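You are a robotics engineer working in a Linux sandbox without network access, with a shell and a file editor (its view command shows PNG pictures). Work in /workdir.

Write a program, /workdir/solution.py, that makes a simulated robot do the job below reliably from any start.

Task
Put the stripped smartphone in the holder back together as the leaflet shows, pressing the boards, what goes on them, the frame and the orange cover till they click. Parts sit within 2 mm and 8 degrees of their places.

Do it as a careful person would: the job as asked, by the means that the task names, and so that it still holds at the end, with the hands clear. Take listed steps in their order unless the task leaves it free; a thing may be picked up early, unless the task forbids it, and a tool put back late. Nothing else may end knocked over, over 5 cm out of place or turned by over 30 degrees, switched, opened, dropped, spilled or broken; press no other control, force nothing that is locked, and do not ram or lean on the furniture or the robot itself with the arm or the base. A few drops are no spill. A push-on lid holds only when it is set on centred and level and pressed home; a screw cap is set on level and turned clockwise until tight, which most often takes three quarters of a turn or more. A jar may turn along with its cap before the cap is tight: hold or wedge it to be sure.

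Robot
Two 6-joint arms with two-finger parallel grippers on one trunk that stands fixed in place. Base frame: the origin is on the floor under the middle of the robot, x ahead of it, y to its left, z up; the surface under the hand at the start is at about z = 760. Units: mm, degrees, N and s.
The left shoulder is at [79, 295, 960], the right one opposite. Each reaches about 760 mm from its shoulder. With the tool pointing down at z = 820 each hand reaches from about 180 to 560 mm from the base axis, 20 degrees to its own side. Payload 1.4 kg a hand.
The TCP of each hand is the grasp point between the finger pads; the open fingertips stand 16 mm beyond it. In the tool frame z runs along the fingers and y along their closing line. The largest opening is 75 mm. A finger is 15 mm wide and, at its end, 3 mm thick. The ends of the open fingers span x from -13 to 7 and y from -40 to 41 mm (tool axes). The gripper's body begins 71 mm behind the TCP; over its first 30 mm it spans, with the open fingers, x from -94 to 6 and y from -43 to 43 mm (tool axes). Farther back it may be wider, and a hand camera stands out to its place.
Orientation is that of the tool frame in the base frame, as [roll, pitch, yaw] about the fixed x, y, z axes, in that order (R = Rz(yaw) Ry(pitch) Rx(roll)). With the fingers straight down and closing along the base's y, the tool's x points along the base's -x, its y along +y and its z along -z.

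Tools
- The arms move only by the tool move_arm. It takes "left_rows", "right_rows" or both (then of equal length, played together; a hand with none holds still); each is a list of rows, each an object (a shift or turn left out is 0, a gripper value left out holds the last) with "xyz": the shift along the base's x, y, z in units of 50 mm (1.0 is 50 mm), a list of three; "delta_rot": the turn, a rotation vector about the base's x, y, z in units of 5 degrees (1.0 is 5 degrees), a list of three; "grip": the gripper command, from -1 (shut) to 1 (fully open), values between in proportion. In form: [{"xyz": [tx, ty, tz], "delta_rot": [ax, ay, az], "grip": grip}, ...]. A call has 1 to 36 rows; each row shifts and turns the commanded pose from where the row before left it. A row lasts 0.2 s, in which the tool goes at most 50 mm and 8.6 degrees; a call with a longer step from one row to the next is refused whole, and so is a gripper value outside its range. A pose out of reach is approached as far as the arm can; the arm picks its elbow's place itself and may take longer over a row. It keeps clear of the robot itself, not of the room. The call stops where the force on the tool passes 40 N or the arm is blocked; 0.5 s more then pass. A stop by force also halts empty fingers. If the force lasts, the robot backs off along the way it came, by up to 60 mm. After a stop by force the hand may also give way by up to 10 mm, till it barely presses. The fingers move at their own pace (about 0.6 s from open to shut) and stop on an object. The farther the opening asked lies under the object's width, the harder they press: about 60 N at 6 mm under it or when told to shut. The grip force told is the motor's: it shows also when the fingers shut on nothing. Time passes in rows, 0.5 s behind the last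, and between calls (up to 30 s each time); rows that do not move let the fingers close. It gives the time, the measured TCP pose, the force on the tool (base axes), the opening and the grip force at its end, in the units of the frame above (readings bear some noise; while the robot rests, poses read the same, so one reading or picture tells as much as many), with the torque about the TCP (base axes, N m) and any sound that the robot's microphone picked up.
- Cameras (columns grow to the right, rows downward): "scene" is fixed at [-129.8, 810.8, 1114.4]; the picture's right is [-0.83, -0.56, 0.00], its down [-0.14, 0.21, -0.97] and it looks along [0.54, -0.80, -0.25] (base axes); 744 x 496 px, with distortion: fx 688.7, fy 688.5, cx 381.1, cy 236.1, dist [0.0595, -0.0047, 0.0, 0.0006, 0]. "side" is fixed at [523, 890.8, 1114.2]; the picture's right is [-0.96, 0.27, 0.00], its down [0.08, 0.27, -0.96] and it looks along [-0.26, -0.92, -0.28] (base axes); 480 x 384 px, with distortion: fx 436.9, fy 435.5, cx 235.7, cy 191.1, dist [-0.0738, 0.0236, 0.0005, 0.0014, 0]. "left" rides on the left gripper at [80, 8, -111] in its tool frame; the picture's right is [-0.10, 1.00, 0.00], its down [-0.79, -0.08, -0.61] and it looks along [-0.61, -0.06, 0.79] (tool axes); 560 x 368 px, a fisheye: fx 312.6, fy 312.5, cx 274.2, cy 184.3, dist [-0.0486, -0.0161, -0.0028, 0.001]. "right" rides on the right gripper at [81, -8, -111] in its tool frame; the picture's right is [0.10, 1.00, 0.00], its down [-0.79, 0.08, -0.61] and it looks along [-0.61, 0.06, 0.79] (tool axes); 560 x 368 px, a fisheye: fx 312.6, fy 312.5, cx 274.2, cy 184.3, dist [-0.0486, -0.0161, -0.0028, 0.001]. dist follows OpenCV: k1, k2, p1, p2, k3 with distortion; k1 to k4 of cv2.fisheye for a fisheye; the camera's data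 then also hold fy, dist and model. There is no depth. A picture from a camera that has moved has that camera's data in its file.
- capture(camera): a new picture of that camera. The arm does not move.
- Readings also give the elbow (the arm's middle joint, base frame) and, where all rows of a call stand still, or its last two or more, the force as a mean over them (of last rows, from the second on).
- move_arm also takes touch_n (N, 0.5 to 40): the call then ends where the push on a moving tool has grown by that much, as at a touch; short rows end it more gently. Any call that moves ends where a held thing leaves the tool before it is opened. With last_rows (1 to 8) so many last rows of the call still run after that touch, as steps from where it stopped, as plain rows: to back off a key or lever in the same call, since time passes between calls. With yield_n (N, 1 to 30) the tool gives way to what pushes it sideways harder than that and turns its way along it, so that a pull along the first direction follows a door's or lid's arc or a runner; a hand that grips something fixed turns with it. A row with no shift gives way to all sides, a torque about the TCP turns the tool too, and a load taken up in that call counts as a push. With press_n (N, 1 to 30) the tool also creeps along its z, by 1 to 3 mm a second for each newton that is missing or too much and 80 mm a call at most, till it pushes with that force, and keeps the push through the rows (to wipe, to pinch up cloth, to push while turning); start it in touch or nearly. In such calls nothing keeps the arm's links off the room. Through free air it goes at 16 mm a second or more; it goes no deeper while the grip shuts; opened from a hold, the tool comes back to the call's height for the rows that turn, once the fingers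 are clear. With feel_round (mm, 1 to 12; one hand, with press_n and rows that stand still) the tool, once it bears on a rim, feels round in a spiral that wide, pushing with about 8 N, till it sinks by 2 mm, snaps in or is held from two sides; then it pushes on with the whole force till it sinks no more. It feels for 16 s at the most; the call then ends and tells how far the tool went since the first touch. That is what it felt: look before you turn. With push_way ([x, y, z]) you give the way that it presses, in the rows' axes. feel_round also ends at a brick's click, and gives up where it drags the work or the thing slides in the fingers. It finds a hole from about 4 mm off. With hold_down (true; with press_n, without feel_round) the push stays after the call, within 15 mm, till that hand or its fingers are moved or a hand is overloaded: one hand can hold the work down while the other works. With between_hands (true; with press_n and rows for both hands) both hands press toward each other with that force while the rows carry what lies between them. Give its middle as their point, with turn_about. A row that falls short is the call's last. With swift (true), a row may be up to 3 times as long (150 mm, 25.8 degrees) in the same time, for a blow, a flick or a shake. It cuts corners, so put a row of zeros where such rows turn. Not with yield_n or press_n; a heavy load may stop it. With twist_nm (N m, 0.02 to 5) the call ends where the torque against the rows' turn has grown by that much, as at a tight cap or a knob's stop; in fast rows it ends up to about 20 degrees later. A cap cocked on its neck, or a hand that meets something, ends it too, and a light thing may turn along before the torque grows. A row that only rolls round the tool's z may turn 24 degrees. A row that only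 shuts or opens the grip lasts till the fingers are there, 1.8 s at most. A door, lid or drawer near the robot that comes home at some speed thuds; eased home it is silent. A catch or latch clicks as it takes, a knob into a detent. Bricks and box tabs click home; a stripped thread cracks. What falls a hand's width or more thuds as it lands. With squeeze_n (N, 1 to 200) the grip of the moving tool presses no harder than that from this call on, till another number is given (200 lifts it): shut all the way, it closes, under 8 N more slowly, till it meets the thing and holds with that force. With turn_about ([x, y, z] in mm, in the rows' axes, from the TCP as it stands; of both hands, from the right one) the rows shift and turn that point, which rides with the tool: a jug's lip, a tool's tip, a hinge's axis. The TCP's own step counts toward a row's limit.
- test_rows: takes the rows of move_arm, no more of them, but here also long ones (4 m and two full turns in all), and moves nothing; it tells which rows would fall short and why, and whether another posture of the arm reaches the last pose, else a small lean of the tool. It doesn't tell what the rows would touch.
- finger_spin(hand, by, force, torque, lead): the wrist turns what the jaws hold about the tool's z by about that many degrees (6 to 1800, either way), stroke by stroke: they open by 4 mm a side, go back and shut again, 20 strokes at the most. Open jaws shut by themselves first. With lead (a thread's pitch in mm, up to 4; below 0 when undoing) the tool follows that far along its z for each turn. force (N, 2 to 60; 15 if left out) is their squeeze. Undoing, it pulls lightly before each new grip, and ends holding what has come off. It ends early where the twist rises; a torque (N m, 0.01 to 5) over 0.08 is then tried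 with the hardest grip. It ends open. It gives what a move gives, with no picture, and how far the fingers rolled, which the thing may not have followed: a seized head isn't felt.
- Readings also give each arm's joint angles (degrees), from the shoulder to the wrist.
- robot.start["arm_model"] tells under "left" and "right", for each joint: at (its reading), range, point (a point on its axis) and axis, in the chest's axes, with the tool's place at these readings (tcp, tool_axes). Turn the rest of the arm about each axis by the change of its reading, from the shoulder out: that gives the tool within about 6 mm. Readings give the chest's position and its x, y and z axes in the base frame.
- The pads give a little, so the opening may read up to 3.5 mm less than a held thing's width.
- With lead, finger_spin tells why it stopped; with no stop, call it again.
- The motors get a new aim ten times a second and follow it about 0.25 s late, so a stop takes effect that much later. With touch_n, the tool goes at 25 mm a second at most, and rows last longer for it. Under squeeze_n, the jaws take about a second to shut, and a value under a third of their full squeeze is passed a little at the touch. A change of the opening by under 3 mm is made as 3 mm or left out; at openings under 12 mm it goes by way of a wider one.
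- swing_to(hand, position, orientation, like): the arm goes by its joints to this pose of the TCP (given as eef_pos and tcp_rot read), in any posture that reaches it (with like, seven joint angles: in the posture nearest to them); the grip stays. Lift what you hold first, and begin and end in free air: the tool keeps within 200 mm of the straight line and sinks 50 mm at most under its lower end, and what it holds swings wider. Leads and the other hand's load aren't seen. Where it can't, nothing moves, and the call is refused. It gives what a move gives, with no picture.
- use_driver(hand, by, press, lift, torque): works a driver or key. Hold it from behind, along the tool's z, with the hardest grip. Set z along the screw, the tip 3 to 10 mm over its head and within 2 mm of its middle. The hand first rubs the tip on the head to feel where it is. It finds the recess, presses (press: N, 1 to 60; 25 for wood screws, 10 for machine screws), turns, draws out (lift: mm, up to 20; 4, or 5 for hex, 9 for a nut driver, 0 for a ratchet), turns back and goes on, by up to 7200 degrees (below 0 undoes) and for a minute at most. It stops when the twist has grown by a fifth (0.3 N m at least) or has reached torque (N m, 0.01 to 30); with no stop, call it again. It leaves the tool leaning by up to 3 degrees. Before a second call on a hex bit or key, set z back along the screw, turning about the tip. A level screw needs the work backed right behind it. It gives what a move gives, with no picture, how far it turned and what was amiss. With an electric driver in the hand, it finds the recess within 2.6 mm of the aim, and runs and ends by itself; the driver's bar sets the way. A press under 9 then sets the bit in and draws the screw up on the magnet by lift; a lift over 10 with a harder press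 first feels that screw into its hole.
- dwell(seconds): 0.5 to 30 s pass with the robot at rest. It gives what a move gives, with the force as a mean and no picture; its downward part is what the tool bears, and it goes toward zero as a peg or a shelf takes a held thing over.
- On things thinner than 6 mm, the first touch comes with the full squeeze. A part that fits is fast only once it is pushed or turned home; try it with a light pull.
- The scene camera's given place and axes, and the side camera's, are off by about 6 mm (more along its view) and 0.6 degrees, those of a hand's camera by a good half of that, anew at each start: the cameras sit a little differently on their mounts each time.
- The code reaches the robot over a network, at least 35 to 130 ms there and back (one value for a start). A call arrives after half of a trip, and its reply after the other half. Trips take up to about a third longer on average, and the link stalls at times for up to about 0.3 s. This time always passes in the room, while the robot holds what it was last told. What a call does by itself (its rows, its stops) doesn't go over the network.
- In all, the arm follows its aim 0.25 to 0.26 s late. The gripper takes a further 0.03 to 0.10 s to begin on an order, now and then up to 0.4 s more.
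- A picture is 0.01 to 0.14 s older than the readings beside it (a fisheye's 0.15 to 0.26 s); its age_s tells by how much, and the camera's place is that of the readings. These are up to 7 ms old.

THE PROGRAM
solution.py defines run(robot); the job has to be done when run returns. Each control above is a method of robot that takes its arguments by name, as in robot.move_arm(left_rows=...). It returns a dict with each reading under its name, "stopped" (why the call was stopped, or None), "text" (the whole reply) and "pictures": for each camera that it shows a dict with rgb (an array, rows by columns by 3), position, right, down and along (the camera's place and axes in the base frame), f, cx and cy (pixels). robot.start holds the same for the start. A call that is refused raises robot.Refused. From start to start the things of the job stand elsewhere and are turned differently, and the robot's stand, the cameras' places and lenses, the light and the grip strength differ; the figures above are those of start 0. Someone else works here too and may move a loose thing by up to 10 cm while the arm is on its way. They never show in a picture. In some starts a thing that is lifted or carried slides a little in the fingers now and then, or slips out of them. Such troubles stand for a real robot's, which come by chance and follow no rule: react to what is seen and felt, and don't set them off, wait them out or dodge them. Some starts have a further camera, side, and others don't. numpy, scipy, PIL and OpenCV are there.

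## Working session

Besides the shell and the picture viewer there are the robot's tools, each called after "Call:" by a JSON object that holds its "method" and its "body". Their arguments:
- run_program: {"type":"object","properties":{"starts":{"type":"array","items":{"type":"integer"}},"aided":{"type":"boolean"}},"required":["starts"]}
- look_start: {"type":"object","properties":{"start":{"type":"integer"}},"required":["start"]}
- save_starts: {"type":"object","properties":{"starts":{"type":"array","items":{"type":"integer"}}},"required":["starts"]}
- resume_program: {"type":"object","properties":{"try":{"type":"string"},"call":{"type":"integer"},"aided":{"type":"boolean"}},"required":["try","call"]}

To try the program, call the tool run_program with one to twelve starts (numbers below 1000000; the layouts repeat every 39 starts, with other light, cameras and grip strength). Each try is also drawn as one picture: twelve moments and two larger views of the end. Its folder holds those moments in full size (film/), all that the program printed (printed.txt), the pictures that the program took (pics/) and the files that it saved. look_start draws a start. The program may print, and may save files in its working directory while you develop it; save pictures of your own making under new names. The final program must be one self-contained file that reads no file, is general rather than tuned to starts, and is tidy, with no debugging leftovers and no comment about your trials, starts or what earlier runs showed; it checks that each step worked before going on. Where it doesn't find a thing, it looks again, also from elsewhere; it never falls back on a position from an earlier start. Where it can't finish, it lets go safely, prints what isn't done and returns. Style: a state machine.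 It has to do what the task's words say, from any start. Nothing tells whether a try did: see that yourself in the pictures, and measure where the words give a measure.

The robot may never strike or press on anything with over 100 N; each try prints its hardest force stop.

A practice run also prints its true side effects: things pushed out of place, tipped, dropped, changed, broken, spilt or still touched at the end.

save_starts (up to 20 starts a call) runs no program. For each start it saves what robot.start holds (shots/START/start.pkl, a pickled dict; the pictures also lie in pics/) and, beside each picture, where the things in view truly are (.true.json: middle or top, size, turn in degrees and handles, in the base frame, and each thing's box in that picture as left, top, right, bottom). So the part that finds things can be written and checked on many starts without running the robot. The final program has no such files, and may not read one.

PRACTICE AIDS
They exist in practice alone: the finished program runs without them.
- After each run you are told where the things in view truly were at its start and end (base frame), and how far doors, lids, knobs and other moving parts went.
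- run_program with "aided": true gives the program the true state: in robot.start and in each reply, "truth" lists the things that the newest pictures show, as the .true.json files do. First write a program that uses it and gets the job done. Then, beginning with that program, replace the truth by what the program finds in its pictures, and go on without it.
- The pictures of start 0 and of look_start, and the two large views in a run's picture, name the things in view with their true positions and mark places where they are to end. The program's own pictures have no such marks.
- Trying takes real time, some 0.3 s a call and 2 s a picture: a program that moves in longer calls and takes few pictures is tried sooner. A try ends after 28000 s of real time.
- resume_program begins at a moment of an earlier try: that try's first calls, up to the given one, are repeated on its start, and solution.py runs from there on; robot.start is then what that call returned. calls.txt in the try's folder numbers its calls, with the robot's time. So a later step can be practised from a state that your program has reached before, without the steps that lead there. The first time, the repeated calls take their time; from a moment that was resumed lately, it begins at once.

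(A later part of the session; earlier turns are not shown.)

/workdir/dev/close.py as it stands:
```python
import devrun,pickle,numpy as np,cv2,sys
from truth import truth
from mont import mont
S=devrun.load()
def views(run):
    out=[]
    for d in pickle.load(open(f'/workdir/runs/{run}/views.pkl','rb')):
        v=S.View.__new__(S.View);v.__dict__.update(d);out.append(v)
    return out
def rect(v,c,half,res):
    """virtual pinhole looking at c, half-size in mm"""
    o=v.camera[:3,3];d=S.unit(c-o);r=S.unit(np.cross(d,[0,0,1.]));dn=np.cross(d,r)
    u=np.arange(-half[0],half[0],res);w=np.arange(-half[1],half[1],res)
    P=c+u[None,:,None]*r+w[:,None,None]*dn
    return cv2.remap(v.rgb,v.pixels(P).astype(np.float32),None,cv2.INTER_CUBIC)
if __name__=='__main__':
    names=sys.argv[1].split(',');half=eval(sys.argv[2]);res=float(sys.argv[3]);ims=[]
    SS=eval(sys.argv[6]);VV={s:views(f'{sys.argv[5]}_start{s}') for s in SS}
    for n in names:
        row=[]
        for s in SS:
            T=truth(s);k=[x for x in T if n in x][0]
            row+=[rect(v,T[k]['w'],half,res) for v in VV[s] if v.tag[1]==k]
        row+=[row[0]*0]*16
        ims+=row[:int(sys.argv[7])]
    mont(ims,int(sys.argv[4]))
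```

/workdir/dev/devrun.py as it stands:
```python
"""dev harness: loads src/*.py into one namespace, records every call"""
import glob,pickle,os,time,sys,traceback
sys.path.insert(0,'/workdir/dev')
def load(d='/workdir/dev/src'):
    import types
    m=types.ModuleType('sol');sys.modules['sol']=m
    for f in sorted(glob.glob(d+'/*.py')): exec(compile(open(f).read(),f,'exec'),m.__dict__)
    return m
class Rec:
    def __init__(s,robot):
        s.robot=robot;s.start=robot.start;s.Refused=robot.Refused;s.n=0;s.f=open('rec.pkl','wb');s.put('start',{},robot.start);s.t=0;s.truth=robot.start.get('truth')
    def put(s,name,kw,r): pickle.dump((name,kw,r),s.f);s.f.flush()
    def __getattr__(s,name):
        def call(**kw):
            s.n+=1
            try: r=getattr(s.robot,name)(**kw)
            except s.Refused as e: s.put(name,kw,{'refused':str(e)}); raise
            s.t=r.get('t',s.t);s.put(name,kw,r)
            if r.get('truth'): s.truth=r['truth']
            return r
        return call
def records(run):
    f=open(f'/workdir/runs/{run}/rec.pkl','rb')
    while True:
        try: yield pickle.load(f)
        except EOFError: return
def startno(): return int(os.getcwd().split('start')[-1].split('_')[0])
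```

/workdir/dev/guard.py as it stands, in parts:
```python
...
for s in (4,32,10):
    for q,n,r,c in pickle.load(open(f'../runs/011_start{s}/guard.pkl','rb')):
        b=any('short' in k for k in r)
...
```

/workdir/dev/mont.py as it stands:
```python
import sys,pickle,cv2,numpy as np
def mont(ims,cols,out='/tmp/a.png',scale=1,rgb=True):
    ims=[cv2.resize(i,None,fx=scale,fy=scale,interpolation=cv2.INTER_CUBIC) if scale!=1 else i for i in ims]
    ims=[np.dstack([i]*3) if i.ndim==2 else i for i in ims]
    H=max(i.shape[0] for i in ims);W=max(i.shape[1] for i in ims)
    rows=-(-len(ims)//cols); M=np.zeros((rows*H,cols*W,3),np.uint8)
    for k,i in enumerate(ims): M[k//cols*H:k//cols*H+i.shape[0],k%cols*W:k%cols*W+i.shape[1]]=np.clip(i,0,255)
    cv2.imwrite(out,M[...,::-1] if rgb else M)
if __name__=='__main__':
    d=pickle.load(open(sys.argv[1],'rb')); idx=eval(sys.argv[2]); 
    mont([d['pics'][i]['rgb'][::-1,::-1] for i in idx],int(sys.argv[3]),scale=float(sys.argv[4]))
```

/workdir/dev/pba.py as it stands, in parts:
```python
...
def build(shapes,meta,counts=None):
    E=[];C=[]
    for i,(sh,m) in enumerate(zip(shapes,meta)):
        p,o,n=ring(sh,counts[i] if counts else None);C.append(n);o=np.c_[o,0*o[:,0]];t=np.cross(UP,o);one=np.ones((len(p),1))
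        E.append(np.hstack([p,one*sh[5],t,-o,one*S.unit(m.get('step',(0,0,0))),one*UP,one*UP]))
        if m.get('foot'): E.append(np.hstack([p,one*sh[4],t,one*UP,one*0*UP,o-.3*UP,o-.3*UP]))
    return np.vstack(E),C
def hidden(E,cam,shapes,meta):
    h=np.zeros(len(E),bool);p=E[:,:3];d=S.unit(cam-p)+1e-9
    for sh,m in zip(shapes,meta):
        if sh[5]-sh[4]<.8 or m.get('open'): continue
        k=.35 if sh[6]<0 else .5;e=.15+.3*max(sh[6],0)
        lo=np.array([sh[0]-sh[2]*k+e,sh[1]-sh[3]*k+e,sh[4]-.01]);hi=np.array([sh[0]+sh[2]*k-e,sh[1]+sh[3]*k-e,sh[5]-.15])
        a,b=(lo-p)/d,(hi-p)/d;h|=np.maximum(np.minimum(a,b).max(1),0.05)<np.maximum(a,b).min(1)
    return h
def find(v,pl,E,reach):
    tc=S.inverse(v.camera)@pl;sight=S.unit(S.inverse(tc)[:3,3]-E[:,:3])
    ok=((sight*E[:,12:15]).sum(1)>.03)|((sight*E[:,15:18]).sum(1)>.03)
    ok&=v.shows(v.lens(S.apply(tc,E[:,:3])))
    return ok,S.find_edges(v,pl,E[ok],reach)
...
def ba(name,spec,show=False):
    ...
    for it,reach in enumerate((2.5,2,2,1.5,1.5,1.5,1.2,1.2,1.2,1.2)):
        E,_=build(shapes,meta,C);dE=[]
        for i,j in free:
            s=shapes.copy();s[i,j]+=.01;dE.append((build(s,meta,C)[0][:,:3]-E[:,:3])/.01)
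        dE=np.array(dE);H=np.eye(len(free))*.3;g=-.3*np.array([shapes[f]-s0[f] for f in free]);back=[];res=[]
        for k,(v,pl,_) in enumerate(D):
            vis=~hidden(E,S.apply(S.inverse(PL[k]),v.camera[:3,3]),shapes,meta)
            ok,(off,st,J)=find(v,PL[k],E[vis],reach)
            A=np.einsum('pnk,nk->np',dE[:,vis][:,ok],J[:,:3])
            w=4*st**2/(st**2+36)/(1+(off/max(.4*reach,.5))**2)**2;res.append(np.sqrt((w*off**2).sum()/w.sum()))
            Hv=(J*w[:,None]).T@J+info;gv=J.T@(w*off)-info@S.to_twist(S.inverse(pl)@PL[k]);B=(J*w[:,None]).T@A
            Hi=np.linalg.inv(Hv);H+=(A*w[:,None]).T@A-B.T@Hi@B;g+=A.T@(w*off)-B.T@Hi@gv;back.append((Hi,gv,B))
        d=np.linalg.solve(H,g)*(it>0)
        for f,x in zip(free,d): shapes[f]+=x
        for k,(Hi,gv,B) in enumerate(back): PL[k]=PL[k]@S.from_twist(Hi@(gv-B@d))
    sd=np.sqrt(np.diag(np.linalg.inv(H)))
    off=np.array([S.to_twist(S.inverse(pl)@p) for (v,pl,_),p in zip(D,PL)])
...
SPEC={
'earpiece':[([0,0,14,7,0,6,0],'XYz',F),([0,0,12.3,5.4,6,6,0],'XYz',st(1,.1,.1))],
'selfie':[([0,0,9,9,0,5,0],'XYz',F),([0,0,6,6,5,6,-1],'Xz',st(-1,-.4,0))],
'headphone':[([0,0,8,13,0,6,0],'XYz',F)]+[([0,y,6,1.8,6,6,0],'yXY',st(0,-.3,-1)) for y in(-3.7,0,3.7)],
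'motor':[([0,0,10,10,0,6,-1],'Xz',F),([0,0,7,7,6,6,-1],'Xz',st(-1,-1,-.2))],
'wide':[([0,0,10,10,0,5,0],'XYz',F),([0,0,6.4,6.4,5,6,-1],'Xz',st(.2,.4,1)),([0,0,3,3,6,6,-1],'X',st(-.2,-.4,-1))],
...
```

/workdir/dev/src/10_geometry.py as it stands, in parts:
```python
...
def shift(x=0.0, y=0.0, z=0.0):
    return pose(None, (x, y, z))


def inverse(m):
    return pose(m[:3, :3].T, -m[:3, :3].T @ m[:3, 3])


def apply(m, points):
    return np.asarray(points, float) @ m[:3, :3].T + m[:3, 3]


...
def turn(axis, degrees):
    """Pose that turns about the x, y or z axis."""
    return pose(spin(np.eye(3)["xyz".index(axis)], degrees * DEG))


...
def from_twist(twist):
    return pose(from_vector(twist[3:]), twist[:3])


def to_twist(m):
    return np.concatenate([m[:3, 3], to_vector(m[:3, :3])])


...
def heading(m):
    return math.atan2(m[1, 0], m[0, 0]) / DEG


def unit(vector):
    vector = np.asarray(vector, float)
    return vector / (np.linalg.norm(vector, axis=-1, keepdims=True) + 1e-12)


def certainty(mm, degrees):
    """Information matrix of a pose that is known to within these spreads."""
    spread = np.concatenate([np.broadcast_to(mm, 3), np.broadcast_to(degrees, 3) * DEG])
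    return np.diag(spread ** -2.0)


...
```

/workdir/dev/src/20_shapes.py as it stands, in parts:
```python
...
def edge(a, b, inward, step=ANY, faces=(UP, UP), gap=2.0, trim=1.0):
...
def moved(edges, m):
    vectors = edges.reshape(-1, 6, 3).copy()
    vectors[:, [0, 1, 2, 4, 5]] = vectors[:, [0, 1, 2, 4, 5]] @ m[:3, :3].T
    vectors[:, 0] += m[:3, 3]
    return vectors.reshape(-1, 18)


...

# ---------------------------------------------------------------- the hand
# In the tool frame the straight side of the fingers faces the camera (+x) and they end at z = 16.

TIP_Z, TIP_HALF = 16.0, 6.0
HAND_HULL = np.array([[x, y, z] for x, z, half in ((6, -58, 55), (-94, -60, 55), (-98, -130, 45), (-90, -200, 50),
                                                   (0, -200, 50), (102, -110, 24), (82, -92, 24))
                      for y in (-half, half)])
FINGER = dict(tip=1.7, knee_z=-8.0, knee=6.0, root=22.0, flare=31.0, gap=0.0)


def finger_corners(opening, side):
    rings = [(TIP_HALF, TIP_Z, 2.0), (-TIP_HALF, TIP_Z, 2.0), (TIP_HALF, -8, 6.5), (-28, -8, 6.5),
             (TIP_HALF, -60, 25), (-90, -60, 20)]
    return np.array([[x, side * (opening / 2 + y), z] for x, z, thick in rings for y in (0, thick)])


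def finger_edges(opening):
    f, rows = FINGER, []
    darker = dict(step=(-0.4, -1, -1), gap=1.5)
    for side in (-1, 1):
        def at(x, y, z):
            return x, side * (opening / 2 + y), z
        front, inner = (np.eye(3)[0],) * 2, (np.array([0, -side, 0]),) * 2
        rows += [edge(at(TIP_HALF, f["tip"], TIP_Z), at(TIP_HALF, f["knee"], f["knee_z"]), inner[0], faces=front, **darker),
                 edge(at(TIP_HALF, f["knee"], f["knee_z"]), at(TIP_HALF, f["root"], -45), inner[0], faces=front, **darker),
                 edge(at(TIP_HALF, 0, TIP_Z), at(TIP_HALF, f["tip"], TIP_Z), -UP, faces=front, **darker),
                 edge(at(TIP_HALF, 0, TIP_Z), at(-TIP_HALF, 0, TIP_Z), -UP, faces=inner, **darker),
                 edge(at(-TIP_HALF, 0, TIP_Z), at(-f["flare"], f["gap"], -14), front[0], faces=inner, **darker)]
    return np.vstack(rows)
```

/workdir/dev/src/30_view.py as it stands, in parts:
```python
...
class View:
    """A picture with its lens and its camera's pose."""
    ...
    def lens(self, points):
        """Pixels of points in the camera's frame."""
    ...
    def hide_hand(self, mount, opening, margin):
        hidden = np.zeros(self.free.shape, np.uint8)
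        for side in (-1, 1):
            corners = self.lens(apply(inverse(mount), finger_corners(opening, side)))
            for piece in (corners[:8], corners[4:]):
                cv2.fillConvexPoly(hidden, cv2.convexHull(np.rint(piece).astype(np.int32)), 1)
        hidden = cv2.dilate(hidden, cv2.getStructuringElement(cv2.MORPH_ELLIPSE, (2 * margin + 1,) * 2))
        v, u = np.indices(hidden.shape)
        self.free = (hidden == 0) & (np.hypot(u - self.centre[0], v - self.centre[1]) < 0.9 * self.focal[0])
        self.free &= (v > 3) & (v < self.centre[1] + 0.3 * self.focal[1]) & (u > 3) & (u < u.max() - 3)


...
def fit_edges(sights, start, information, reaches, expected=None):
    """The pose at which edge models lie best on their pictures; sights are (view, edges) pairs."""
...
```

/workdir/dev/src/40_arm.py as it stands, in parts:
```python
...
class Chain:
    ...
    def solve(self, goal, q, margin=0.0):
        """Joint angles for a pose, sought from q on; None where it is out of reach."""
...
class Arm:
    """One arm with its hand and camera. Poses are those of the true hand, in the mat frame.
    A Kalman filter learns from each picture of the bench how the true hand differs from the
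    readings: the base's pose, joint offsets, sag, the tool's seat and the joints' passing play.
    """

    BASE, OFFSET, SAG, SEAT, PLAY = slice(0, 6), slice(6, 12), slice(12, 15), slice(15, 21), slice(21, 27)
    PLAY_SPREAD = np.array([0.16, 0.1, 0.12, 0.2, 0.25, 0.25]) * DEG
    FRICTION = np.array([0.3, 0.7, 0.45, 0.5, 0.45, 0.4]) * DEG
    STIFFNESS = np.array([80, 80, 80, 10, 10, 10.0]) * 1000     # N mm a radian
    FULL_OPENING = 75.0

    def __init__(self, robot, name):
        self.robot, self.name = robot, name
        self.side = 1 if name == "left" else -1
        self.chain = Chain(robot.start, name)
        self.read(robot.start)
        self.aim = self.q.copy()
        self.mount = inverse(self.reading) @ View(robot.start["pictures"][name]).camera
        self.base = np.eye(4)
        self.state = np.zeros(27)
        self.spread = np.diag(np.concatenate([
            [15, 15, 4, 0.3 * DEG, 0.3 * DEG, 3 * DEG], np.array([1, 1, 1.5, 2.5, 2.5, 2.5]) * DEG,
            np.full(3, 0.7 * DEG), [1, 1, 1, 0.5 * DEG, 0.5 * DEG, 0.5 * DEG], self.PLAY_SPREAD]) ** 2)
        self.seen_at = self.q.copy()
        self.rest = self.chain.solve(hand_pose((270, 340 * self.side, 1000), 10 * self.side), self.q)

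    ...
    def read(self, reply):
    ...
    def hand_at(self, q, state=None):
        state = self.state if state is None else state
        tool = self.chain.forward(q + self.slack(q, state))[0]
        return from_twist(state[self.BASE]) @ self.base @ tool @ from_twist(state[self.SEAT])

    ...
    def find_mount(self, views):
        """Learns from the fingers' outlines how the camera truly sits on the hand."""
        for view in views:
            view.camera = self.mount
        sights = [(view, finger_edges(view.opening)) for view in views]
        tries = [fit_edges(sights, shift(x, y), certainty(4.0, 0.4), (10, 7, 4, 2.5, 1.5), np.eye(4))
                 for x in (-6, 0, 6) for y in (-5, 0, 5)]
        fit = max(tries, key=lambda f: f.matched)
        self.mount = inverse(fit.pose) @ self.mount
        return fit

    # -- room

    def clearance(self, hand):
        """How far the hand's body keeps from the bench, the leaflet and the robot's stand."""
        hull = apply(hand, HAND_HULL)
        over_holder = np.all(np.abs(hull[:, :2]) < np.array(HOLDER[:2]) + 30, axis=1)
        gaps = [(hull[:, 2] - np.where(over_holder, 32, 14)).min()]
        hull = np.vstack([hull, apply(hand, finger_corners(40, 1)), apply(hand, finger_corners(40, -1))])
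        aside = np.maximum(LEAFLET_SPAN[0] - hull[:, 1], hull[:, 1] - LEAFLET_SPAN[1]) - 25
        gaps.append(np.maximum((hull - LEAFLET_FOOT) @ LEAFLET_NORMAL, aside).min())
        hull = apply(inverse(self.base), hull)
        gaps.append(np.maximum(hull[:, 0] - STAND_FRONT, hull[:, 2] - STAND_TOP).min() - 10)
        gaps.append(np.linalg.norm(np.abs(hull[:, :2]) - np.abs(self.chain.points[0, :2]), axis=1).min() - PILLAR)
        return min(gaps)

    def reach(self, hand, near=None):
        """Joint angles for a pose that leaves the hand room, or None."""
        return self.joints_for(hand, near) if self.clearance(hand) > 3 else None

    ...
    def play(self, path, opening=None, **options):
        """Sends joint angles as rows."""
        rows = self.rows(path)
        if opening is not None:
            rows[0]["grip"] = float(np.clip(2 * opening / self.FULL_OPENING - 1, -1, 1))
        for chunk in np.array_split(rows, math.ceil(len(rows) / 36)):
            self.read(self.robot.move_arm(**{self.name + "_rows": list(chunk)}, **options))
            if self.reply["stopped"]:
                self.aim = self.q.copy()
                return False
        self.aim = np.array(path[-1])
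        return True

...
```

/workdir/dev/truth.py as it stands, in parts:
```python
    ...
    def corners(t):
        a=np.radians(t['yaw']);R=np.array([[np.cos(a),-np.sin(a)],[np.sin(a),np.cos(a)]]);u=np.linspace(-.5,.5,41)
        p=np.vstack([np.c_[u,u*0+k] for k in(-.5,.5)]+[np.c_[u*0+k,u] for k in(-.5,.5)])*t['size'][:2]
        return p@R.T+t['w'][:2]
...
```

View /tmp/a.png

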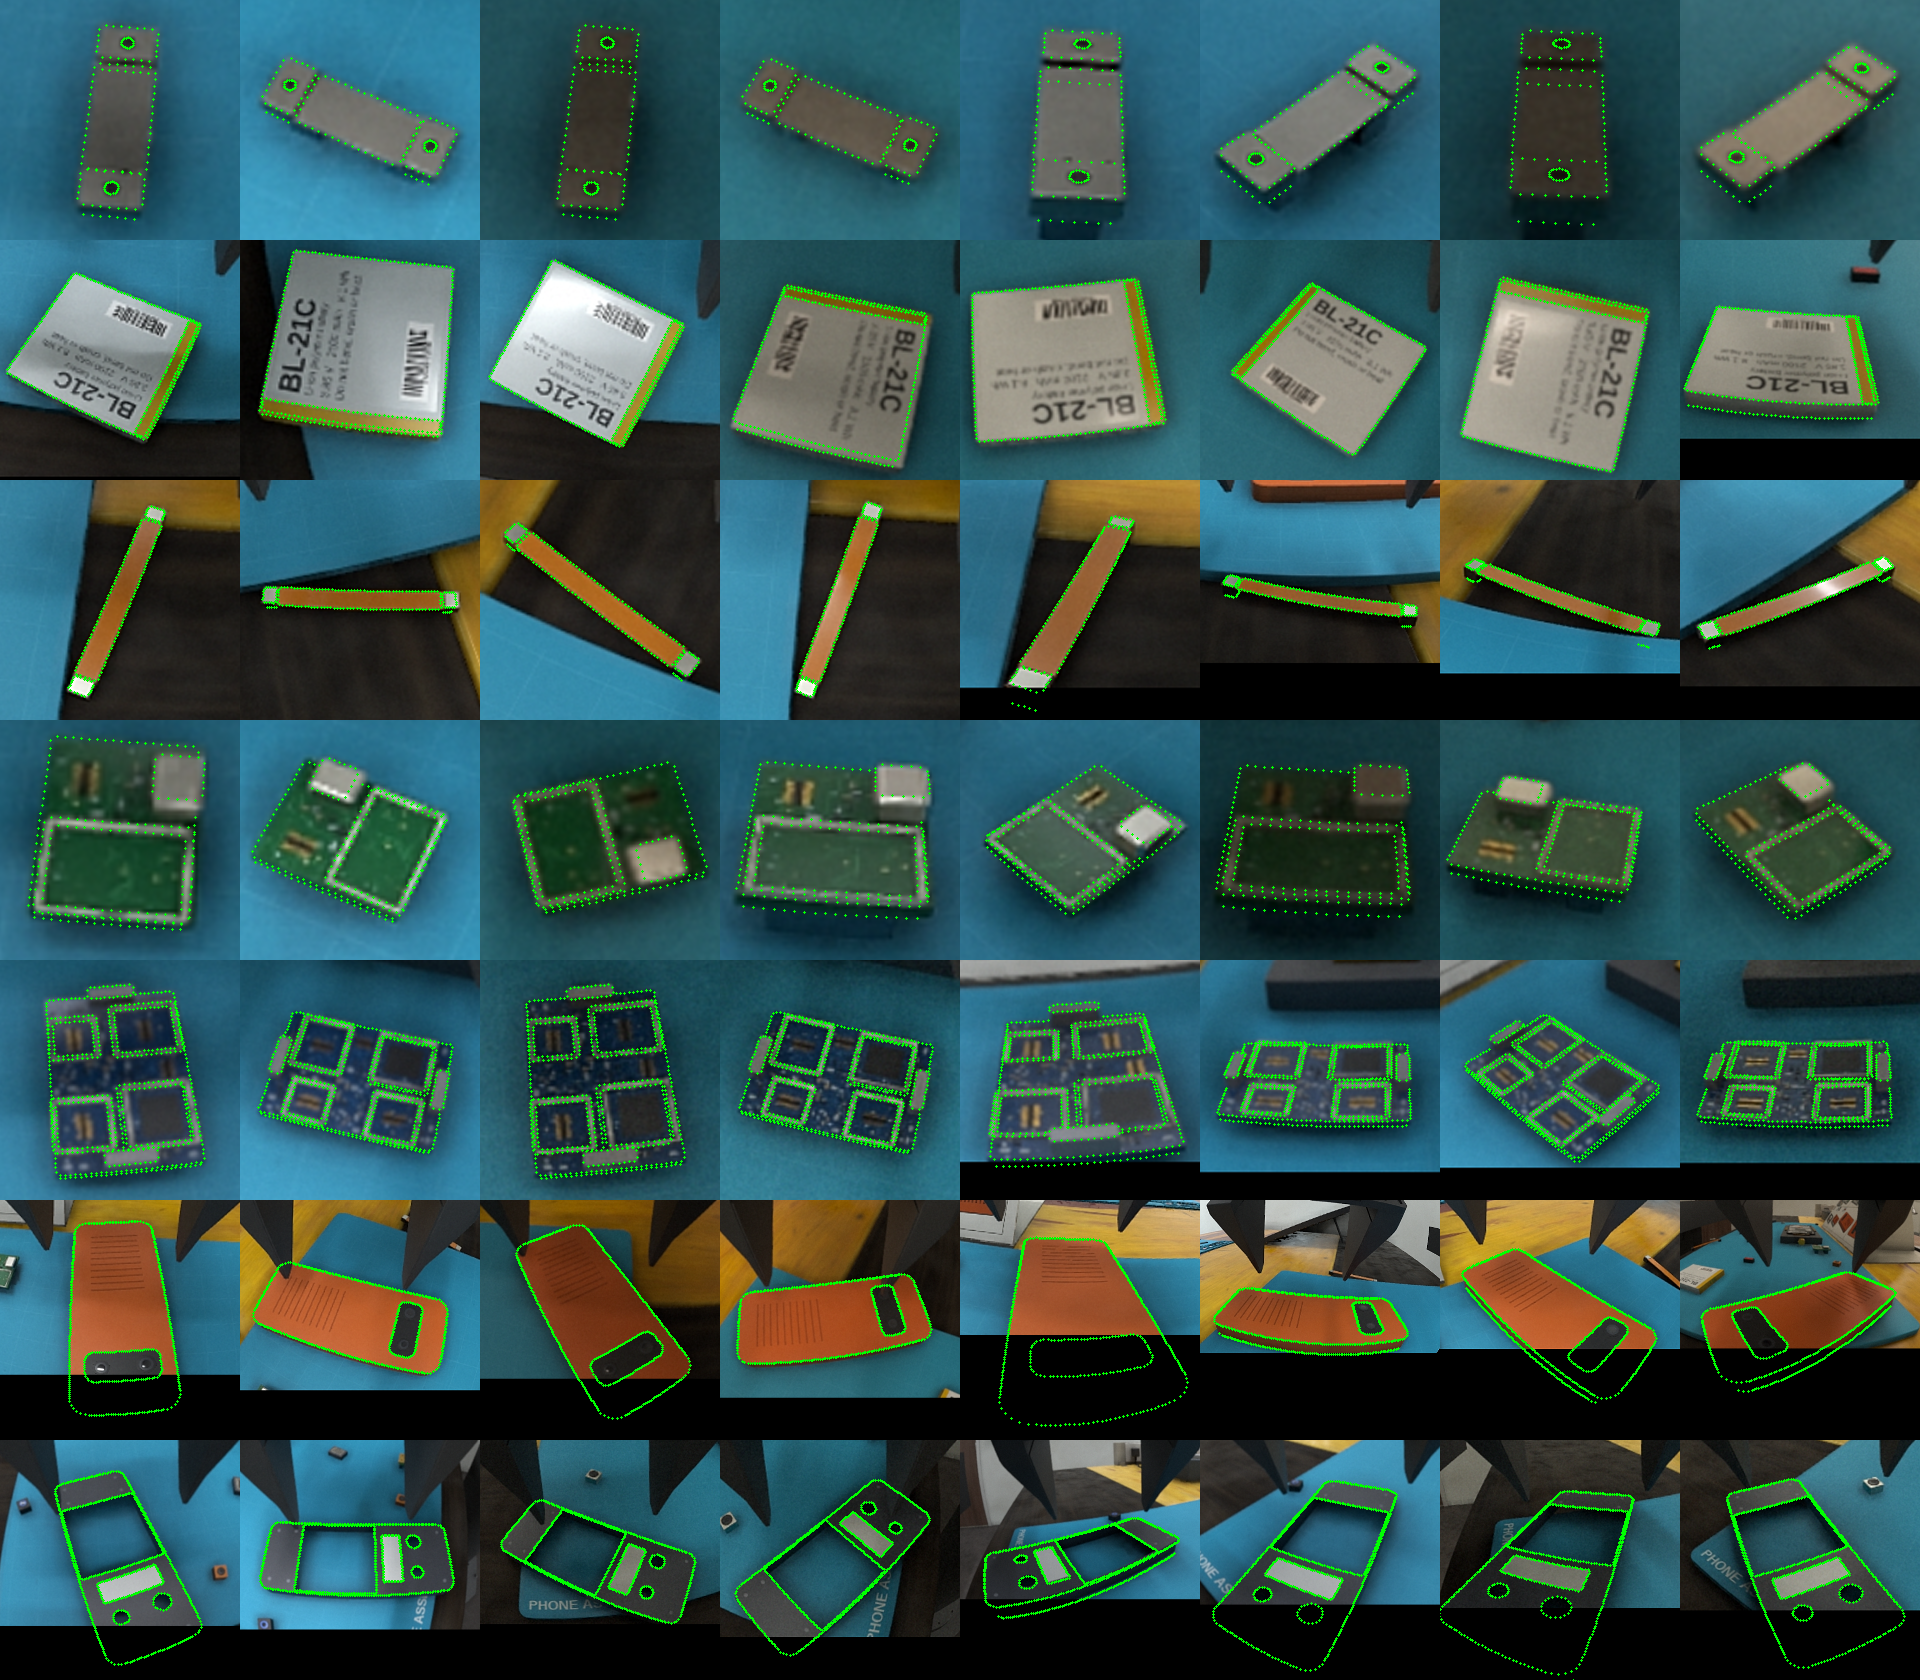

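```bash
cd /workdir/dev; python3 - <<'E'
from close import *
V=[v for v in views('011_start10') if v.tag==('left','finger')]
W=[v for v in views('011_start10') if v.tag[0]=='left'][0]
m=S.inverse(W.hand)@W.camera
ims=[]
for v in (V[0],V[3],V[6]):
    k=2.6;im=cv2.resize(np.uint8(255*(v.rgb/255.)**.6),None,fx=k,fy=k,interpolation=cv2.INTER_CUBIC)
    E=S.finger_edges(v.opening);px=(v.lens(S.apply(S.inverse(m),E[:,:3]))+.5)*k-.5
    for u in px[::2]: cv2.circle(im,tuple(np.rint(u).astype(int).tolist()),1,(255,255,0),-1)
    ims.append(im[330:950,130:1230] if v is V[0] else im[330:950,400:950])
cv2.imwrite('/tmp/a.png',np.vstack([ims[0],np.hstack(ims[1:])])[...,::-1])
E
```

```text
(no output)
```

View /tmp/a.png

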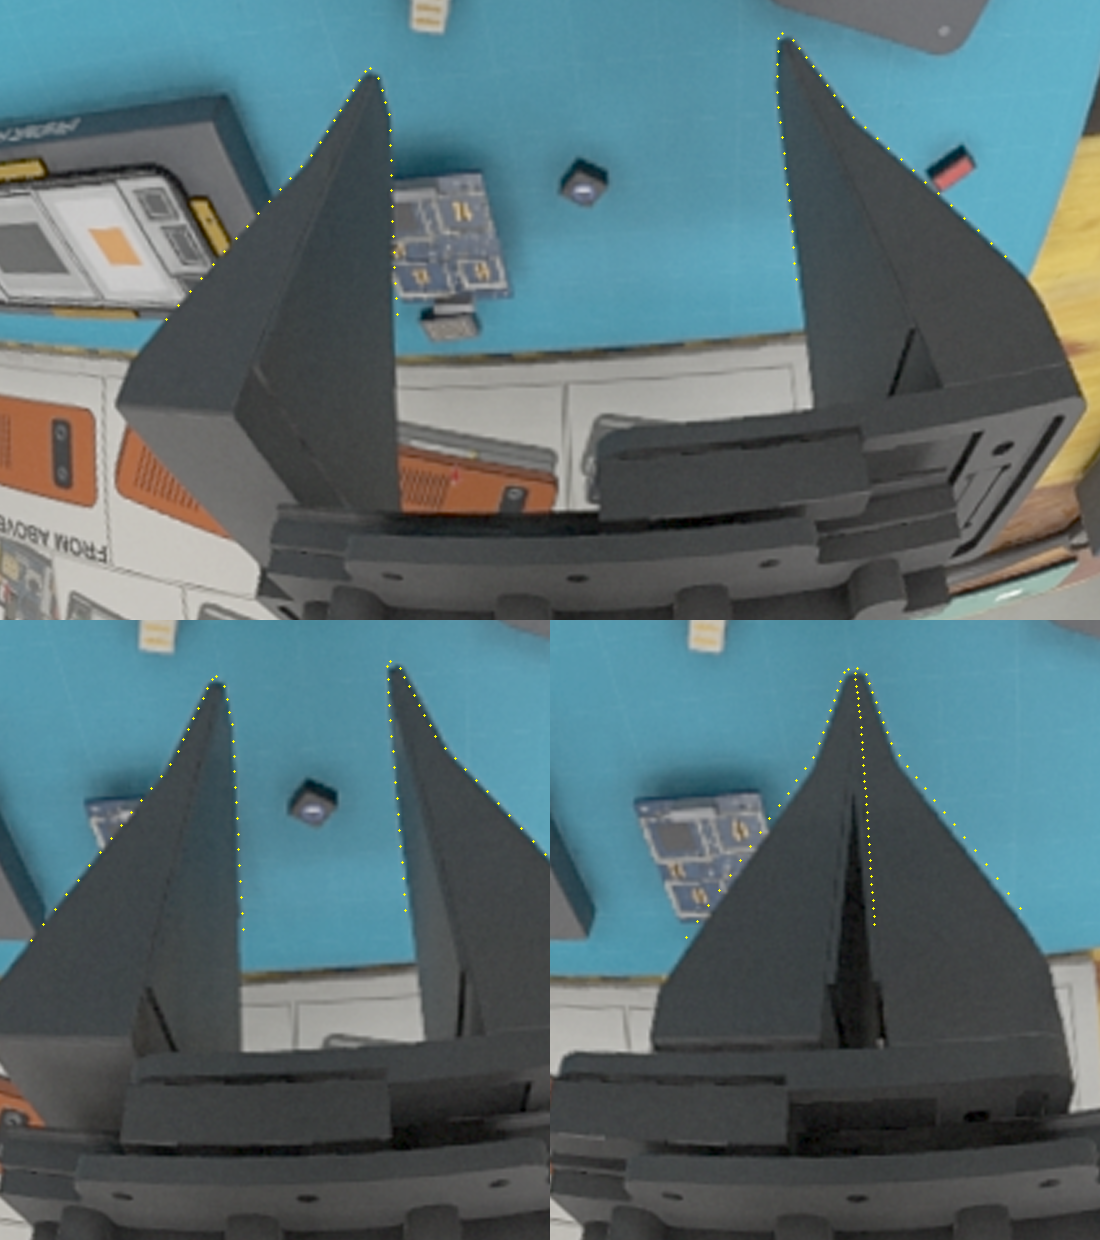

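```bash
cd /workdir/dev; cat > fba.py <<'E'
from close import *
from pba import find
np.set_printoptions(precision=2,suppress=True,linewidth=200)
UP=S.UP
# vertices: tip inner, tip outer, knee, root, tip back, flare
p0=np.array([[6,0,16],[6,1.7,16],[6,6,-8],[6,21,-45],[-6,0,16],[-31,0,-14.]])
def edges(p,opening):
    rows=[]
    for side in(-1,1):
        q=(p+[0,opening/2,0])*[1,side,1];front,inner=(np.eye(3)[0],)*2,(np.array([0,-side,0]),)*2
        for a,b,n,inw,f in((1,2,14,inner[0],front),(2,3,20,inner[0],front),(0,1,2,-UP,front),(0,4,6,-UP,inner),(4,5,20,front[0],inner)):
            u=np.linspace(.08,.92,n) if n>2 else np.array([.35,.65])
            e=np.hstack([q[a]+u[:,None]*(q[b]-q[a]),np.tile(np.r_[S.unit(q[b]-q[a]),inw,S.unit([-.4,-1,-1]),f[0],f[1]],(n,1))])
            if opening<15 and b>3: continue
            rows.append(e)
    return np.vstack(rows)
G=[]
def nominal(start,h):
    a=S.Arm(type('R',(),{'start':start}),h);return a.mount
for s in(4,32,10):
    st=next(devrun.records(f'011_start{s}'))[2];VV=views(f'011_start{s}')
    for h in('left','right'):
        m=nominal(st,h);V=[v for v in VV if v.tag[0]==h];w=V[0]
        pl=m@S.inverse(S.inverse(w.hand)@w.camera)
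        V=[v for v in V if v.tag[1] in('finger','survey')]
        for v in V: v.camera=m;v.free[:]=True
        G.append([V,pl])
for s in range(0,40):
    st=pickle.load(open(f'/workdir/shots/{s}/start.pkl','rb'))
    for h in('left','right'):
        a=S.Arm(type('R',(),{'start':st}),h);v=S.View(st['pictures'][h]);v.opening=a.opening;m=a.mount
        f=a.find_mount([v]);v.camera=m
        if f.share>.5: G.append([[v],f.pose])
print(len(G))
p=p0.copy();free=[(i,j) for i in range(6) for j in range(3) if (i,j)!=(0,1) and (i,j) not in((3,2),(5,2))]
cam=G[0][0][0].camera
for it,reach in enumerate((4,3,2.5,2,2,1.5,1.5,1.5,1.5,1.5,1.5,1.5)):
    H=np.eye(len(free))*.05;g=-.05*np.array([p[f]-p0[f] for f in free]);back=[];res=[];tw=[]
    for V,pl in G:
        cam=V[0].camera
        # prior in camera frame
        def err(pl): return S.to_twist(S.inverse(cam)@S.inverse(pl)@cam)
        e=err(pl);Jp=np.array([(err(pl@S.from_twist(d))-e)/1e-4 for d in np.eye(6)*1e-4]).T;I=S.certainty([2,2,3.5],.3);tw.append(e)
        Hv=Jp.T@I@Jp;gv=-Jp.T@I@e;B=0
        for v in V:
            E=edges(p,v.opening);dE=[]
            for f in free:
                q=p.copy();q[f]+=.01;dE.append((edges(q,v.opening)[:,:3]-E[:,:3])/.01)
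            ok,(off,st,J)=find(v,pl,E,reach);A=np.einsum('pnk,nk->np',np.array(dE)[:,ok],J[:,:3])
            w=2*st**2/(st**2+36)/(1+(off/max(.4*reach,.5))**2)**2;res.append(np.sqrt((w*off**2).sum()/w.sum()))
            Hv=Hv+(J*w[:,None]).T@J;gv=gv+J.T@(w*off);B=B+(J*w[:,None]).T@A;H+=(A*w[:,None]).T@A;g+=A.T@(w*off)
        Hi=np.linalg.inv(Hv);H-=B.T@Hi@B;g-=B.T@Hi@gv;back.append((Hi,gv,B))
    d=np.linalg.solve(H,g)
    for f,x in zip(free,d): p[f]+=x
    for k,(Hi,gv,B) in enumerate(back): G[k][1]=G[k][1]@S.from_twist(Hi@(gv-B@d))
print(np.mean(res));print(p);print(np.sqrt(np.diag(np.linalg.inv(H))));tw=np.array(tw)*[1,1,1,57.3,57.3,57.3];print(tw[:6]);print(tw.mean(0),tw.std(0))
E
python3 fba.py
```

```text
80
0.19054070482135468
[[  5.7    0.    14.74]
 [  6.06   2.69  15.44]
 [  6.18   7.51 -12.28]
 [  6.26  21.08 -45.  ]
 [ -6.18  -0.1   13.95]
 [-30.9    0.78 -14.  ]]
[0.31 0.34 0.31 0.04 0.37 0.3  0.04 0.35 0.3  0.16 0.33 0.04 0.37 0.56 0.05]
[[ 4.68 -0.85 -0.6  -0.23  0.38 -0.06]
 [ 0.62  0.94  1.77  0.04  0.06 -0.09]
 [-0.62 -0.3  -1.14 -0.16  0.29  0.04]
 [-2.25 -0.99  0.14 -0.48 -0.03  0.36]
 [ 0.05 -1.22 -2.39 -0.2   0.55 -0.  ]
 [-1.89  1.02  0.4   0.15  0.09 -0.1 ]]
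[ 0.05 -0.04 -0.02 -0.    0.07  0.03] [1.88 1.69 3.94 0.17 0.13 0.19]
```

```bash
cd /workdir/dev; python3 - <<'E'
s=open('src/20_shapes.py').read()
i=s.index('# ---------------------------------------------------------------- the hand')
s=s[:i]+'''# ---------------------------------------------------------------- the hand
# In the tool frame the straight side of the fingers faces the camera (+x), and they flare out
# on the other side.

TIP_Z, TIP_HALF, TIP_THICK = 15.3, 6.0, 2.7
FULL_OPENING = 75.0
HAND_HULL = np.array([[x, y, z] for x, z, half in ((6, -58, 55), (-94, -60, 55), (-98, -130, 45), (-90, -200, 50),
                                                   (0, -200, 50), (102, -110, 24), (82, -92, 24))
                      for y in (-half, half)])
FINGER_SECTIONS = [(TIP_Z, -TIP_HALF, TIP_THICK), (1, -18, 5.2), (-12.3, -30, 7.5), (-28, -48, 14), (-45, -70, 21),
                   (-60, -90, 23)]      # z, the flared side's x, thickness


def finger_corners(opening, side):
    return np.array([[x, side * (opening / 2 + y), z] for z, back, thick in FINGER_SECTIONS
                     for x in (TIP_HALF, back) for y in (0, thick)])


def finger_edges(opening):
    rows = []
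    for side in (-1, 1):
        inner_tip, outer_tip, knee, root, back_tip, flare = (np.array([
            [5.7, 0, 14.75], [6.06, 2.69, 15.44], [6.18, 7.51, -12.28], [6.26, 21.08, -45], [-6.18, -0.1, 13.95],
            [-30.9, 0.78, -14]]) + [0, opening / 2, 0]) * [1, side, 1]
        front, inner = np.eye(3)[0], np.array([0, -side, 0])
        for a, b, inward, face in ((outer_tip, knee, inner, front), (knee, root, inner, front),
                                   (inner_tip, outer_tip, -UP, front), (inner_tip, back_tip, -UP, inner),
                                   (back_tip, flare, front, inner)):
            rows.append(edge(a, b, inward, (-0.4, -1, -1), (face, face), gap=1.6, trim=1.5))
    return np.vstack(rows)
'''
open('src/20_shapes.py','w').write(s)
s=open('src/30_view.py').read()
s=s.replace('''            for piece in (corners[:8], corners[4:]):
                cv2.fillConvexPoly(hidden, cv2.convexHull(np.rint(piece).astype(np.int32)), 1)''','''            for piece in (corners[:12], corners[8:]):
                cv2.fillConvexPoly(hidden, cv2.convexHull(np.rint(16 * piece).astype(np.int32)), 1, shift=4)''')
open('src/30_view.py','w').write(s)
s=open('src/40_arm.py').read()
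i=s.index('        for view in views:\n            view.camera = self.mount');j=s.index('    # -- room')
s=s[:i]+'''        for view in views:
            view.camera = np.eye(4)
        sights = [(view, moved(finger_edges(view.opening), inverse(self.mount))) for view in views]
        tries = [fit_edges(sights, shift(x, y), certainty((2, 2, 4), 0.2), (8, 5, 3, 2, 1.5), np.eye(4))
                 for x in (-3, 0, 3) for y in (-3, 0, 3)]
        fit = max(tries, key=lambda f: f.matched)
        self.mount = self.mount @ inverse(fit.pose)
        return fit

'''+s[j:]
s=s.replace("    FULL_OPENING = 75.0\n","").replace("self.FULL_OPENING","FULL_OPENING")
s=s.replace("def clearance(self, hand):","def clearance(self, hand, opening=FULL_OPENING):").replace("finger_corners(40, 1)), apply(hand, finger_corners(40, -1))])","finger_corners(opening, 1)), apply(hand, finger_corners(opening, -1))])")
s=s.replace("def reach(self, hand, near=None):","def reach(self, hand, opening=FULL_OPENING, near=None):").replace("self.clearance(hand) > 3","self.clearance(hand, opening) > 3")
open('src/40_arm.py','w').write(s)
E
cat > gba.py <<'E'
"""global kinematic BA: bench scale, mat edges, part scale"""
from close import *
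import pba
np.set_printoptions(precision=2,suppress=True,linewidth=200)
DEG=S.DEG;inv=S.inverse
E=S.BENCH_EDGES;ism=E[:,2]==0;H=E[~ism];ME=[E[ism&(E[:,6:8]@d>.9)] for d in np.array([[1,0],[-1,0],[0,1],[0,-1]])]
def meas(v,Ed,pl):
    I=S.certainty(3,1);f=S.fit_edges([(v,Ed)],pl,I,(2.5,1.5,1.5))
    if f.matched<8 or f.share<.5: return None
    return inv(f.pose)@v.camera,f.information-I*.999
PARTS={}
for n in('cover','frame','battery','logic','charging','clip','shield','sim'):
    D,shapes=pickle.load(open(f'pba_{n}.pkl','rb'));meta=[s[2] if len(s)>2 else {} for s in pba.SPEC[n]]
    PARTS[n]=({d['rgb'][100:104,100:120].tobytes():p for d,p in D},shapes,meta,pba.build(shapes,meta)[0])
VS=[];npar=0;X0=[];PR=[]
def new(x0,sd):
    global npar
    i=np.arange(npar,npar+len(x0));npar+=len(x0);X0.extend(x0);PR.extend(sd);return i
iS=new([0],[1]);iM=new([0]*5,[9]*5);iP={n:new([0,0],[1,5]) for n in PARTS}
NX=10
iX=new([0]*NX,[1]*NX)
for run,s in pba.RUNS:
    st=next(devrun.records(f'{run}_start{s}'))[2];VV=views(f'{run}_start{s}');pp={}
    recs=[(n,k,r) for n,k,r in devrun.records(f'{run}_start{s}')]
    for h in('left','right'):
        a=S.Arm(type('R',(),{'start':st}),h);V=[v for v in VV if v.tag[0]==h and hasattr(v,'hand')]
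        cams=[v.camera for v in V]
        for v in V: v.free[:]=True
        a.find_mount(V[:6])
        for v,c in zip(V,cams): v.camera=c;v.hide_hand(a.mount,v.opening,3)
        from cam import O
        a.base=S.shift(-(O[s][0]-15),-(O[s][1]-135),-766)
        ia=new([0]*21,list(np.sqrt(np.diag(a.spread))[:21]))
        for v in V:
            M=[]
            m=meas(v,H,np.eye(4))
            if m: M.append(('H',None,*m))
            for k in range(4):
                m=meas(v,ME[k],np.eye(4))
                if m: M.append(('M',k,*m))
            for n,(D,shapes,meta,Ed) in PARTS.items():
                p=D.get(v.rgb[100:104,100:120].tobytes())
                if p is None: continue
                m=meas(v,Ed[~pba.hidden(Ed,S.apply(inv(p),v.camera[:3,3]),shapes,meta)],p)
                if n not in pp: pp[n]=(new([0]*3,[9,9,.1]),S.shift(*p[:2,3],7 if p[2,3]>4 else 0)@S.turn('z',S.heading(p)))
                if m: M.append((n,pp[n],*m))
            if M: VS.append((a,ia,v.q,M,(run,s,h)))
pickle.dump((VS,X0,PR,iS,iM,iP,iX),open('gba.pkl','wb'))
E
sed -i 's/type(.R.,(),{.start.:st})/devrun.Stub(st)/' gba.py; cat >> devrun.py <<'E'
class Stub:
    def __init__(s,start): s.start={k:v for k,v in start.items()}
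E
python3 gba.py
cat > gba2.py <<'E'
from close import *
np.set_printoptions(precision=2,suppress=True,linewidth=200)
DEG=S.DEG;inv=S.inverse
VS,X0,PR,iS,iM,iP,iX=pickle.load(open('gba.pkl','rb'));x=np.array(X0,float);PR=np.array(PR);PL=np.zeros((len(VS),6))
for a in {id(v[0]):v[0] for v in VS}.values(): pass
def res(x,play,a,ia,q,M):
    e=x[iX];q2=q.copy()
    st=np.r_[x[ia],play]
    cam=a.hand_at(q2,st)@a.mount;out=[]
    for kind,k,c,I in M:
        if kind=='H': L=np.eye(4);s=x[iS[0]]
        elif kind=='M': L=S.shift(*(np.array([[1,0],[1,0],[0,1],[0,1]])[k]*x[iM[k]]),x[iM[4]]);s=0
        else: t=x[k[0]];L=S.shift(t[0],t[1],x[iM[4]]+x[iP[kind][1]])@k[1]@S.turn('z',t[2]/DEG);s=x[iP[kind][0]]
        p=inv(L)@cam;p[:3,3]/=1+s
        out.append(np.linalg.cholesky(I).T@S.to_twist(c@inv(p)))
    return np.concatenate(out)*.6
PS=S.Arm.PLAY_SPREAD
for it in range(5):
    H=np.diag(PR**-2.);g=-x/PR**2;back=[];chi=[]
    for n,(a,ia,q,M,tag) in enumerate(VS):
        idx=np.unique(np.concatenate([ia,iS,iM]+[np.r_[k[0],iP[kind]] for kind,k,_,_ in M if len(kind)>1]))
        r=res(x,PL[n],a,ia,q,M);A=[]
        for i in idx:
            y=x.copy();y[i]+=1e-5;A.append((res(y,PL[n],a,ia,q,M)-r)/1e-5)
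        A=np.array(A).T;B=np.array([(res(x,PL[n]+d,a,ia,q,M)-r)/1e-5 for d in np.eye(6)*1e-5]).T
        C=np.linalg.inv(np.eye(len(r))+B*PS**2@B.T);r0=r-B@PL[n];c=r0@C@r0/len(r);chi.append(c);w=1/(1+c/3) if it>1 else 1
        H[np.ix_(idx,idx)]+=w*A.T@C@A;g[idx]-=w*A.T@C@r0;back.append((idx,A,B,C,r0))
    d=np.linalg.solve(H,g);x+=d
    for n,(idx,A,B,C,r0) in enumerate(back): PL[n]=-PS**2*(B.T@C@(r0+A@d[idx]))
    print(it,np.median(chi),np.mean(chi))
sd=np.sqrt(np.diag(np.linalg.inv(H)))
print('holder scale %',x[iS]*100,sd[iS]*100,'mat x0 x1 y0 y1 z',x[iM],sd[iM])
for n,i in iP.items(): print(n,x[i]*[100,1],sd[i]*[100,1])
print('play',np.degrees(PL).std(0))
seen=set()
for a,ia,q,M,tag in VS:
    if tag not in seen: seen.add(tag);print(tag,x[ia]*np.r_[[1]*3,[57.3]*12,[1]*3,[57.3]*3])
    for kind,k,_,_ in M:
        if kind in('logic','charging','clip','shield','sim') and (tag[:2],kind) not in seen and tag[:2] in(('011',10),('010',4)): seen.add((tag[:2],kind));print('   ',kind,k[1][:2,3]+x[k[0]][:2])
E
python3 gba2.py
```

```text
0 11.314898132610487 16.515843822150742
1 0.48627443450790236 1.0529394714439986
2 0.47424762553166233 1.01581010344027
3 0.43410753471037833 1.0386938836771213
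4 0.43112110950727073 1.0470917121035603
holder scale % [-0.57] [0.07] mat x0 x1 y0 y1 z [ 1.87 -0.77  4.05 -3.85  0.4 ] [0.12 0.08 0.23 0.23 0.04]
cover [-1.69  0.97] [0.13 0.1 ]
frame [-1.78  0.36] [0.12 0.09]
battery [-2.5  1.7] [0.17 0.18]
logic [-0.98  0.44] [0.11 0.07]
charging [-1.05  0.5 ] [0.14 0.08]
clip [-1.48  0.34] [0.16 0.09]
shield [-2.37  1.  ] [0.28 0.13]
sim [-2.34  1.09] [0.23 0.12]
play [0.15 0.08 0.11 0.22 0.18 0.15]
('010', 4, 'left') [ 6.44  2.    3.86  0.14 -0.71  0.15 -0.19  0.72  0.04  0.52 -0.92 -0.95  0.   -0.02 -0.82  0.24 -0.03 -1.41  0.07 -0.22  0.04]
    logic [ 15.01 135.18]
    shield [-150.33  135.54]
    sim [-150.36   15.22]
('010', 4, 'right') [-1.64 -1.73  2.36 -0.3  -0.86  0.04 -0.01  0.59 -0.01 -1.06  0.02  0.47  0.48 -0.53 -0.71  0.42 -0.13 -1.04  0.07 -0.12  0.04]
    charging [  29.95 -134.87]
    clip [-97.24 -75.15]
('010', 32, 'left') [16.32  4.15 -3.43  0.44 -0.39  0.2  -0.57  0.33 -0.06  3.51 -2.25 -0.2   0.34 -0.21 -0.27  0.05 -0.08 -0.55  0.09 -0.1   0.02]
('010', 32, 'right') [-3.4  -8.04  2.98 -0.31 -0.73 -0.61 -0.24  0.46  0.16 -2.2  -2.65  0.53  0.26 -0.48 -0.57 -0.09  0.01 -1.23  0.09 -0.2   0.02]
('011', 4, 'left') [ 6.07  1.81  4.25  0.04 -0.71  0.31 -0.19  0.61 -0.12  0.87 -0.81 -1.03 -0.   -0.03  1.26  0.55 -0.06 -0.1   0.08  0.11  0.05]
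('011', 4, 'right') [-2.26 -1.94  2.37 -0.41 -0.76 -0.13 -0.02  0.41  0.24 -1.16 -0.07  0.35 -0.01  0.33  0.89 -0.31 -0.2  -0.34  0.07  0.06  0.05]
('011', 32, 'left') [15.08  5.26 -4.69  0.41 -0.44  0.27 -0.57  0.65 -0.78  4.08 -2.3  -0.19  0.42 -0.42  0.81 -0.29 -0.13 -0.54  0.12  0.09  0.03]
('011', 32, 'right') [-4.79 -7.88  3.1  -0.34 -0.5  -0.56 -0.2   0.3   0.12 -2.15 -2.58  0.53  0.1  -0.26  0.24  0.13  0.11  0.05  0.02  0.07  0.  ]
('011', 10, 'left') [ 1.84  2.88  8.54  0.24 -1.03  0.27 -0.23  0.81  0.47 -1.16 -1.71 -3.23 -0.07  0.16  0.97  0.28  0.11  0.25 -0.01  0.14  0.11]
    logic [ 14.97 135.33]
    shield [-150.38  134.65]
    sim [-150.29   15.24]
('011', 10, 'right') [-5.14 -4.21  5.78 -0.21 -0.62 -0.28 -0.08  0.61  0.01 -1.9  -0.64  0.87  0.07 -0.02  0.78  0.2   0.23 -0.28 -0.01  0.12 -0.01]
    charging [  29.92 -135.09]
    clip [-97.06 -74.93]
```

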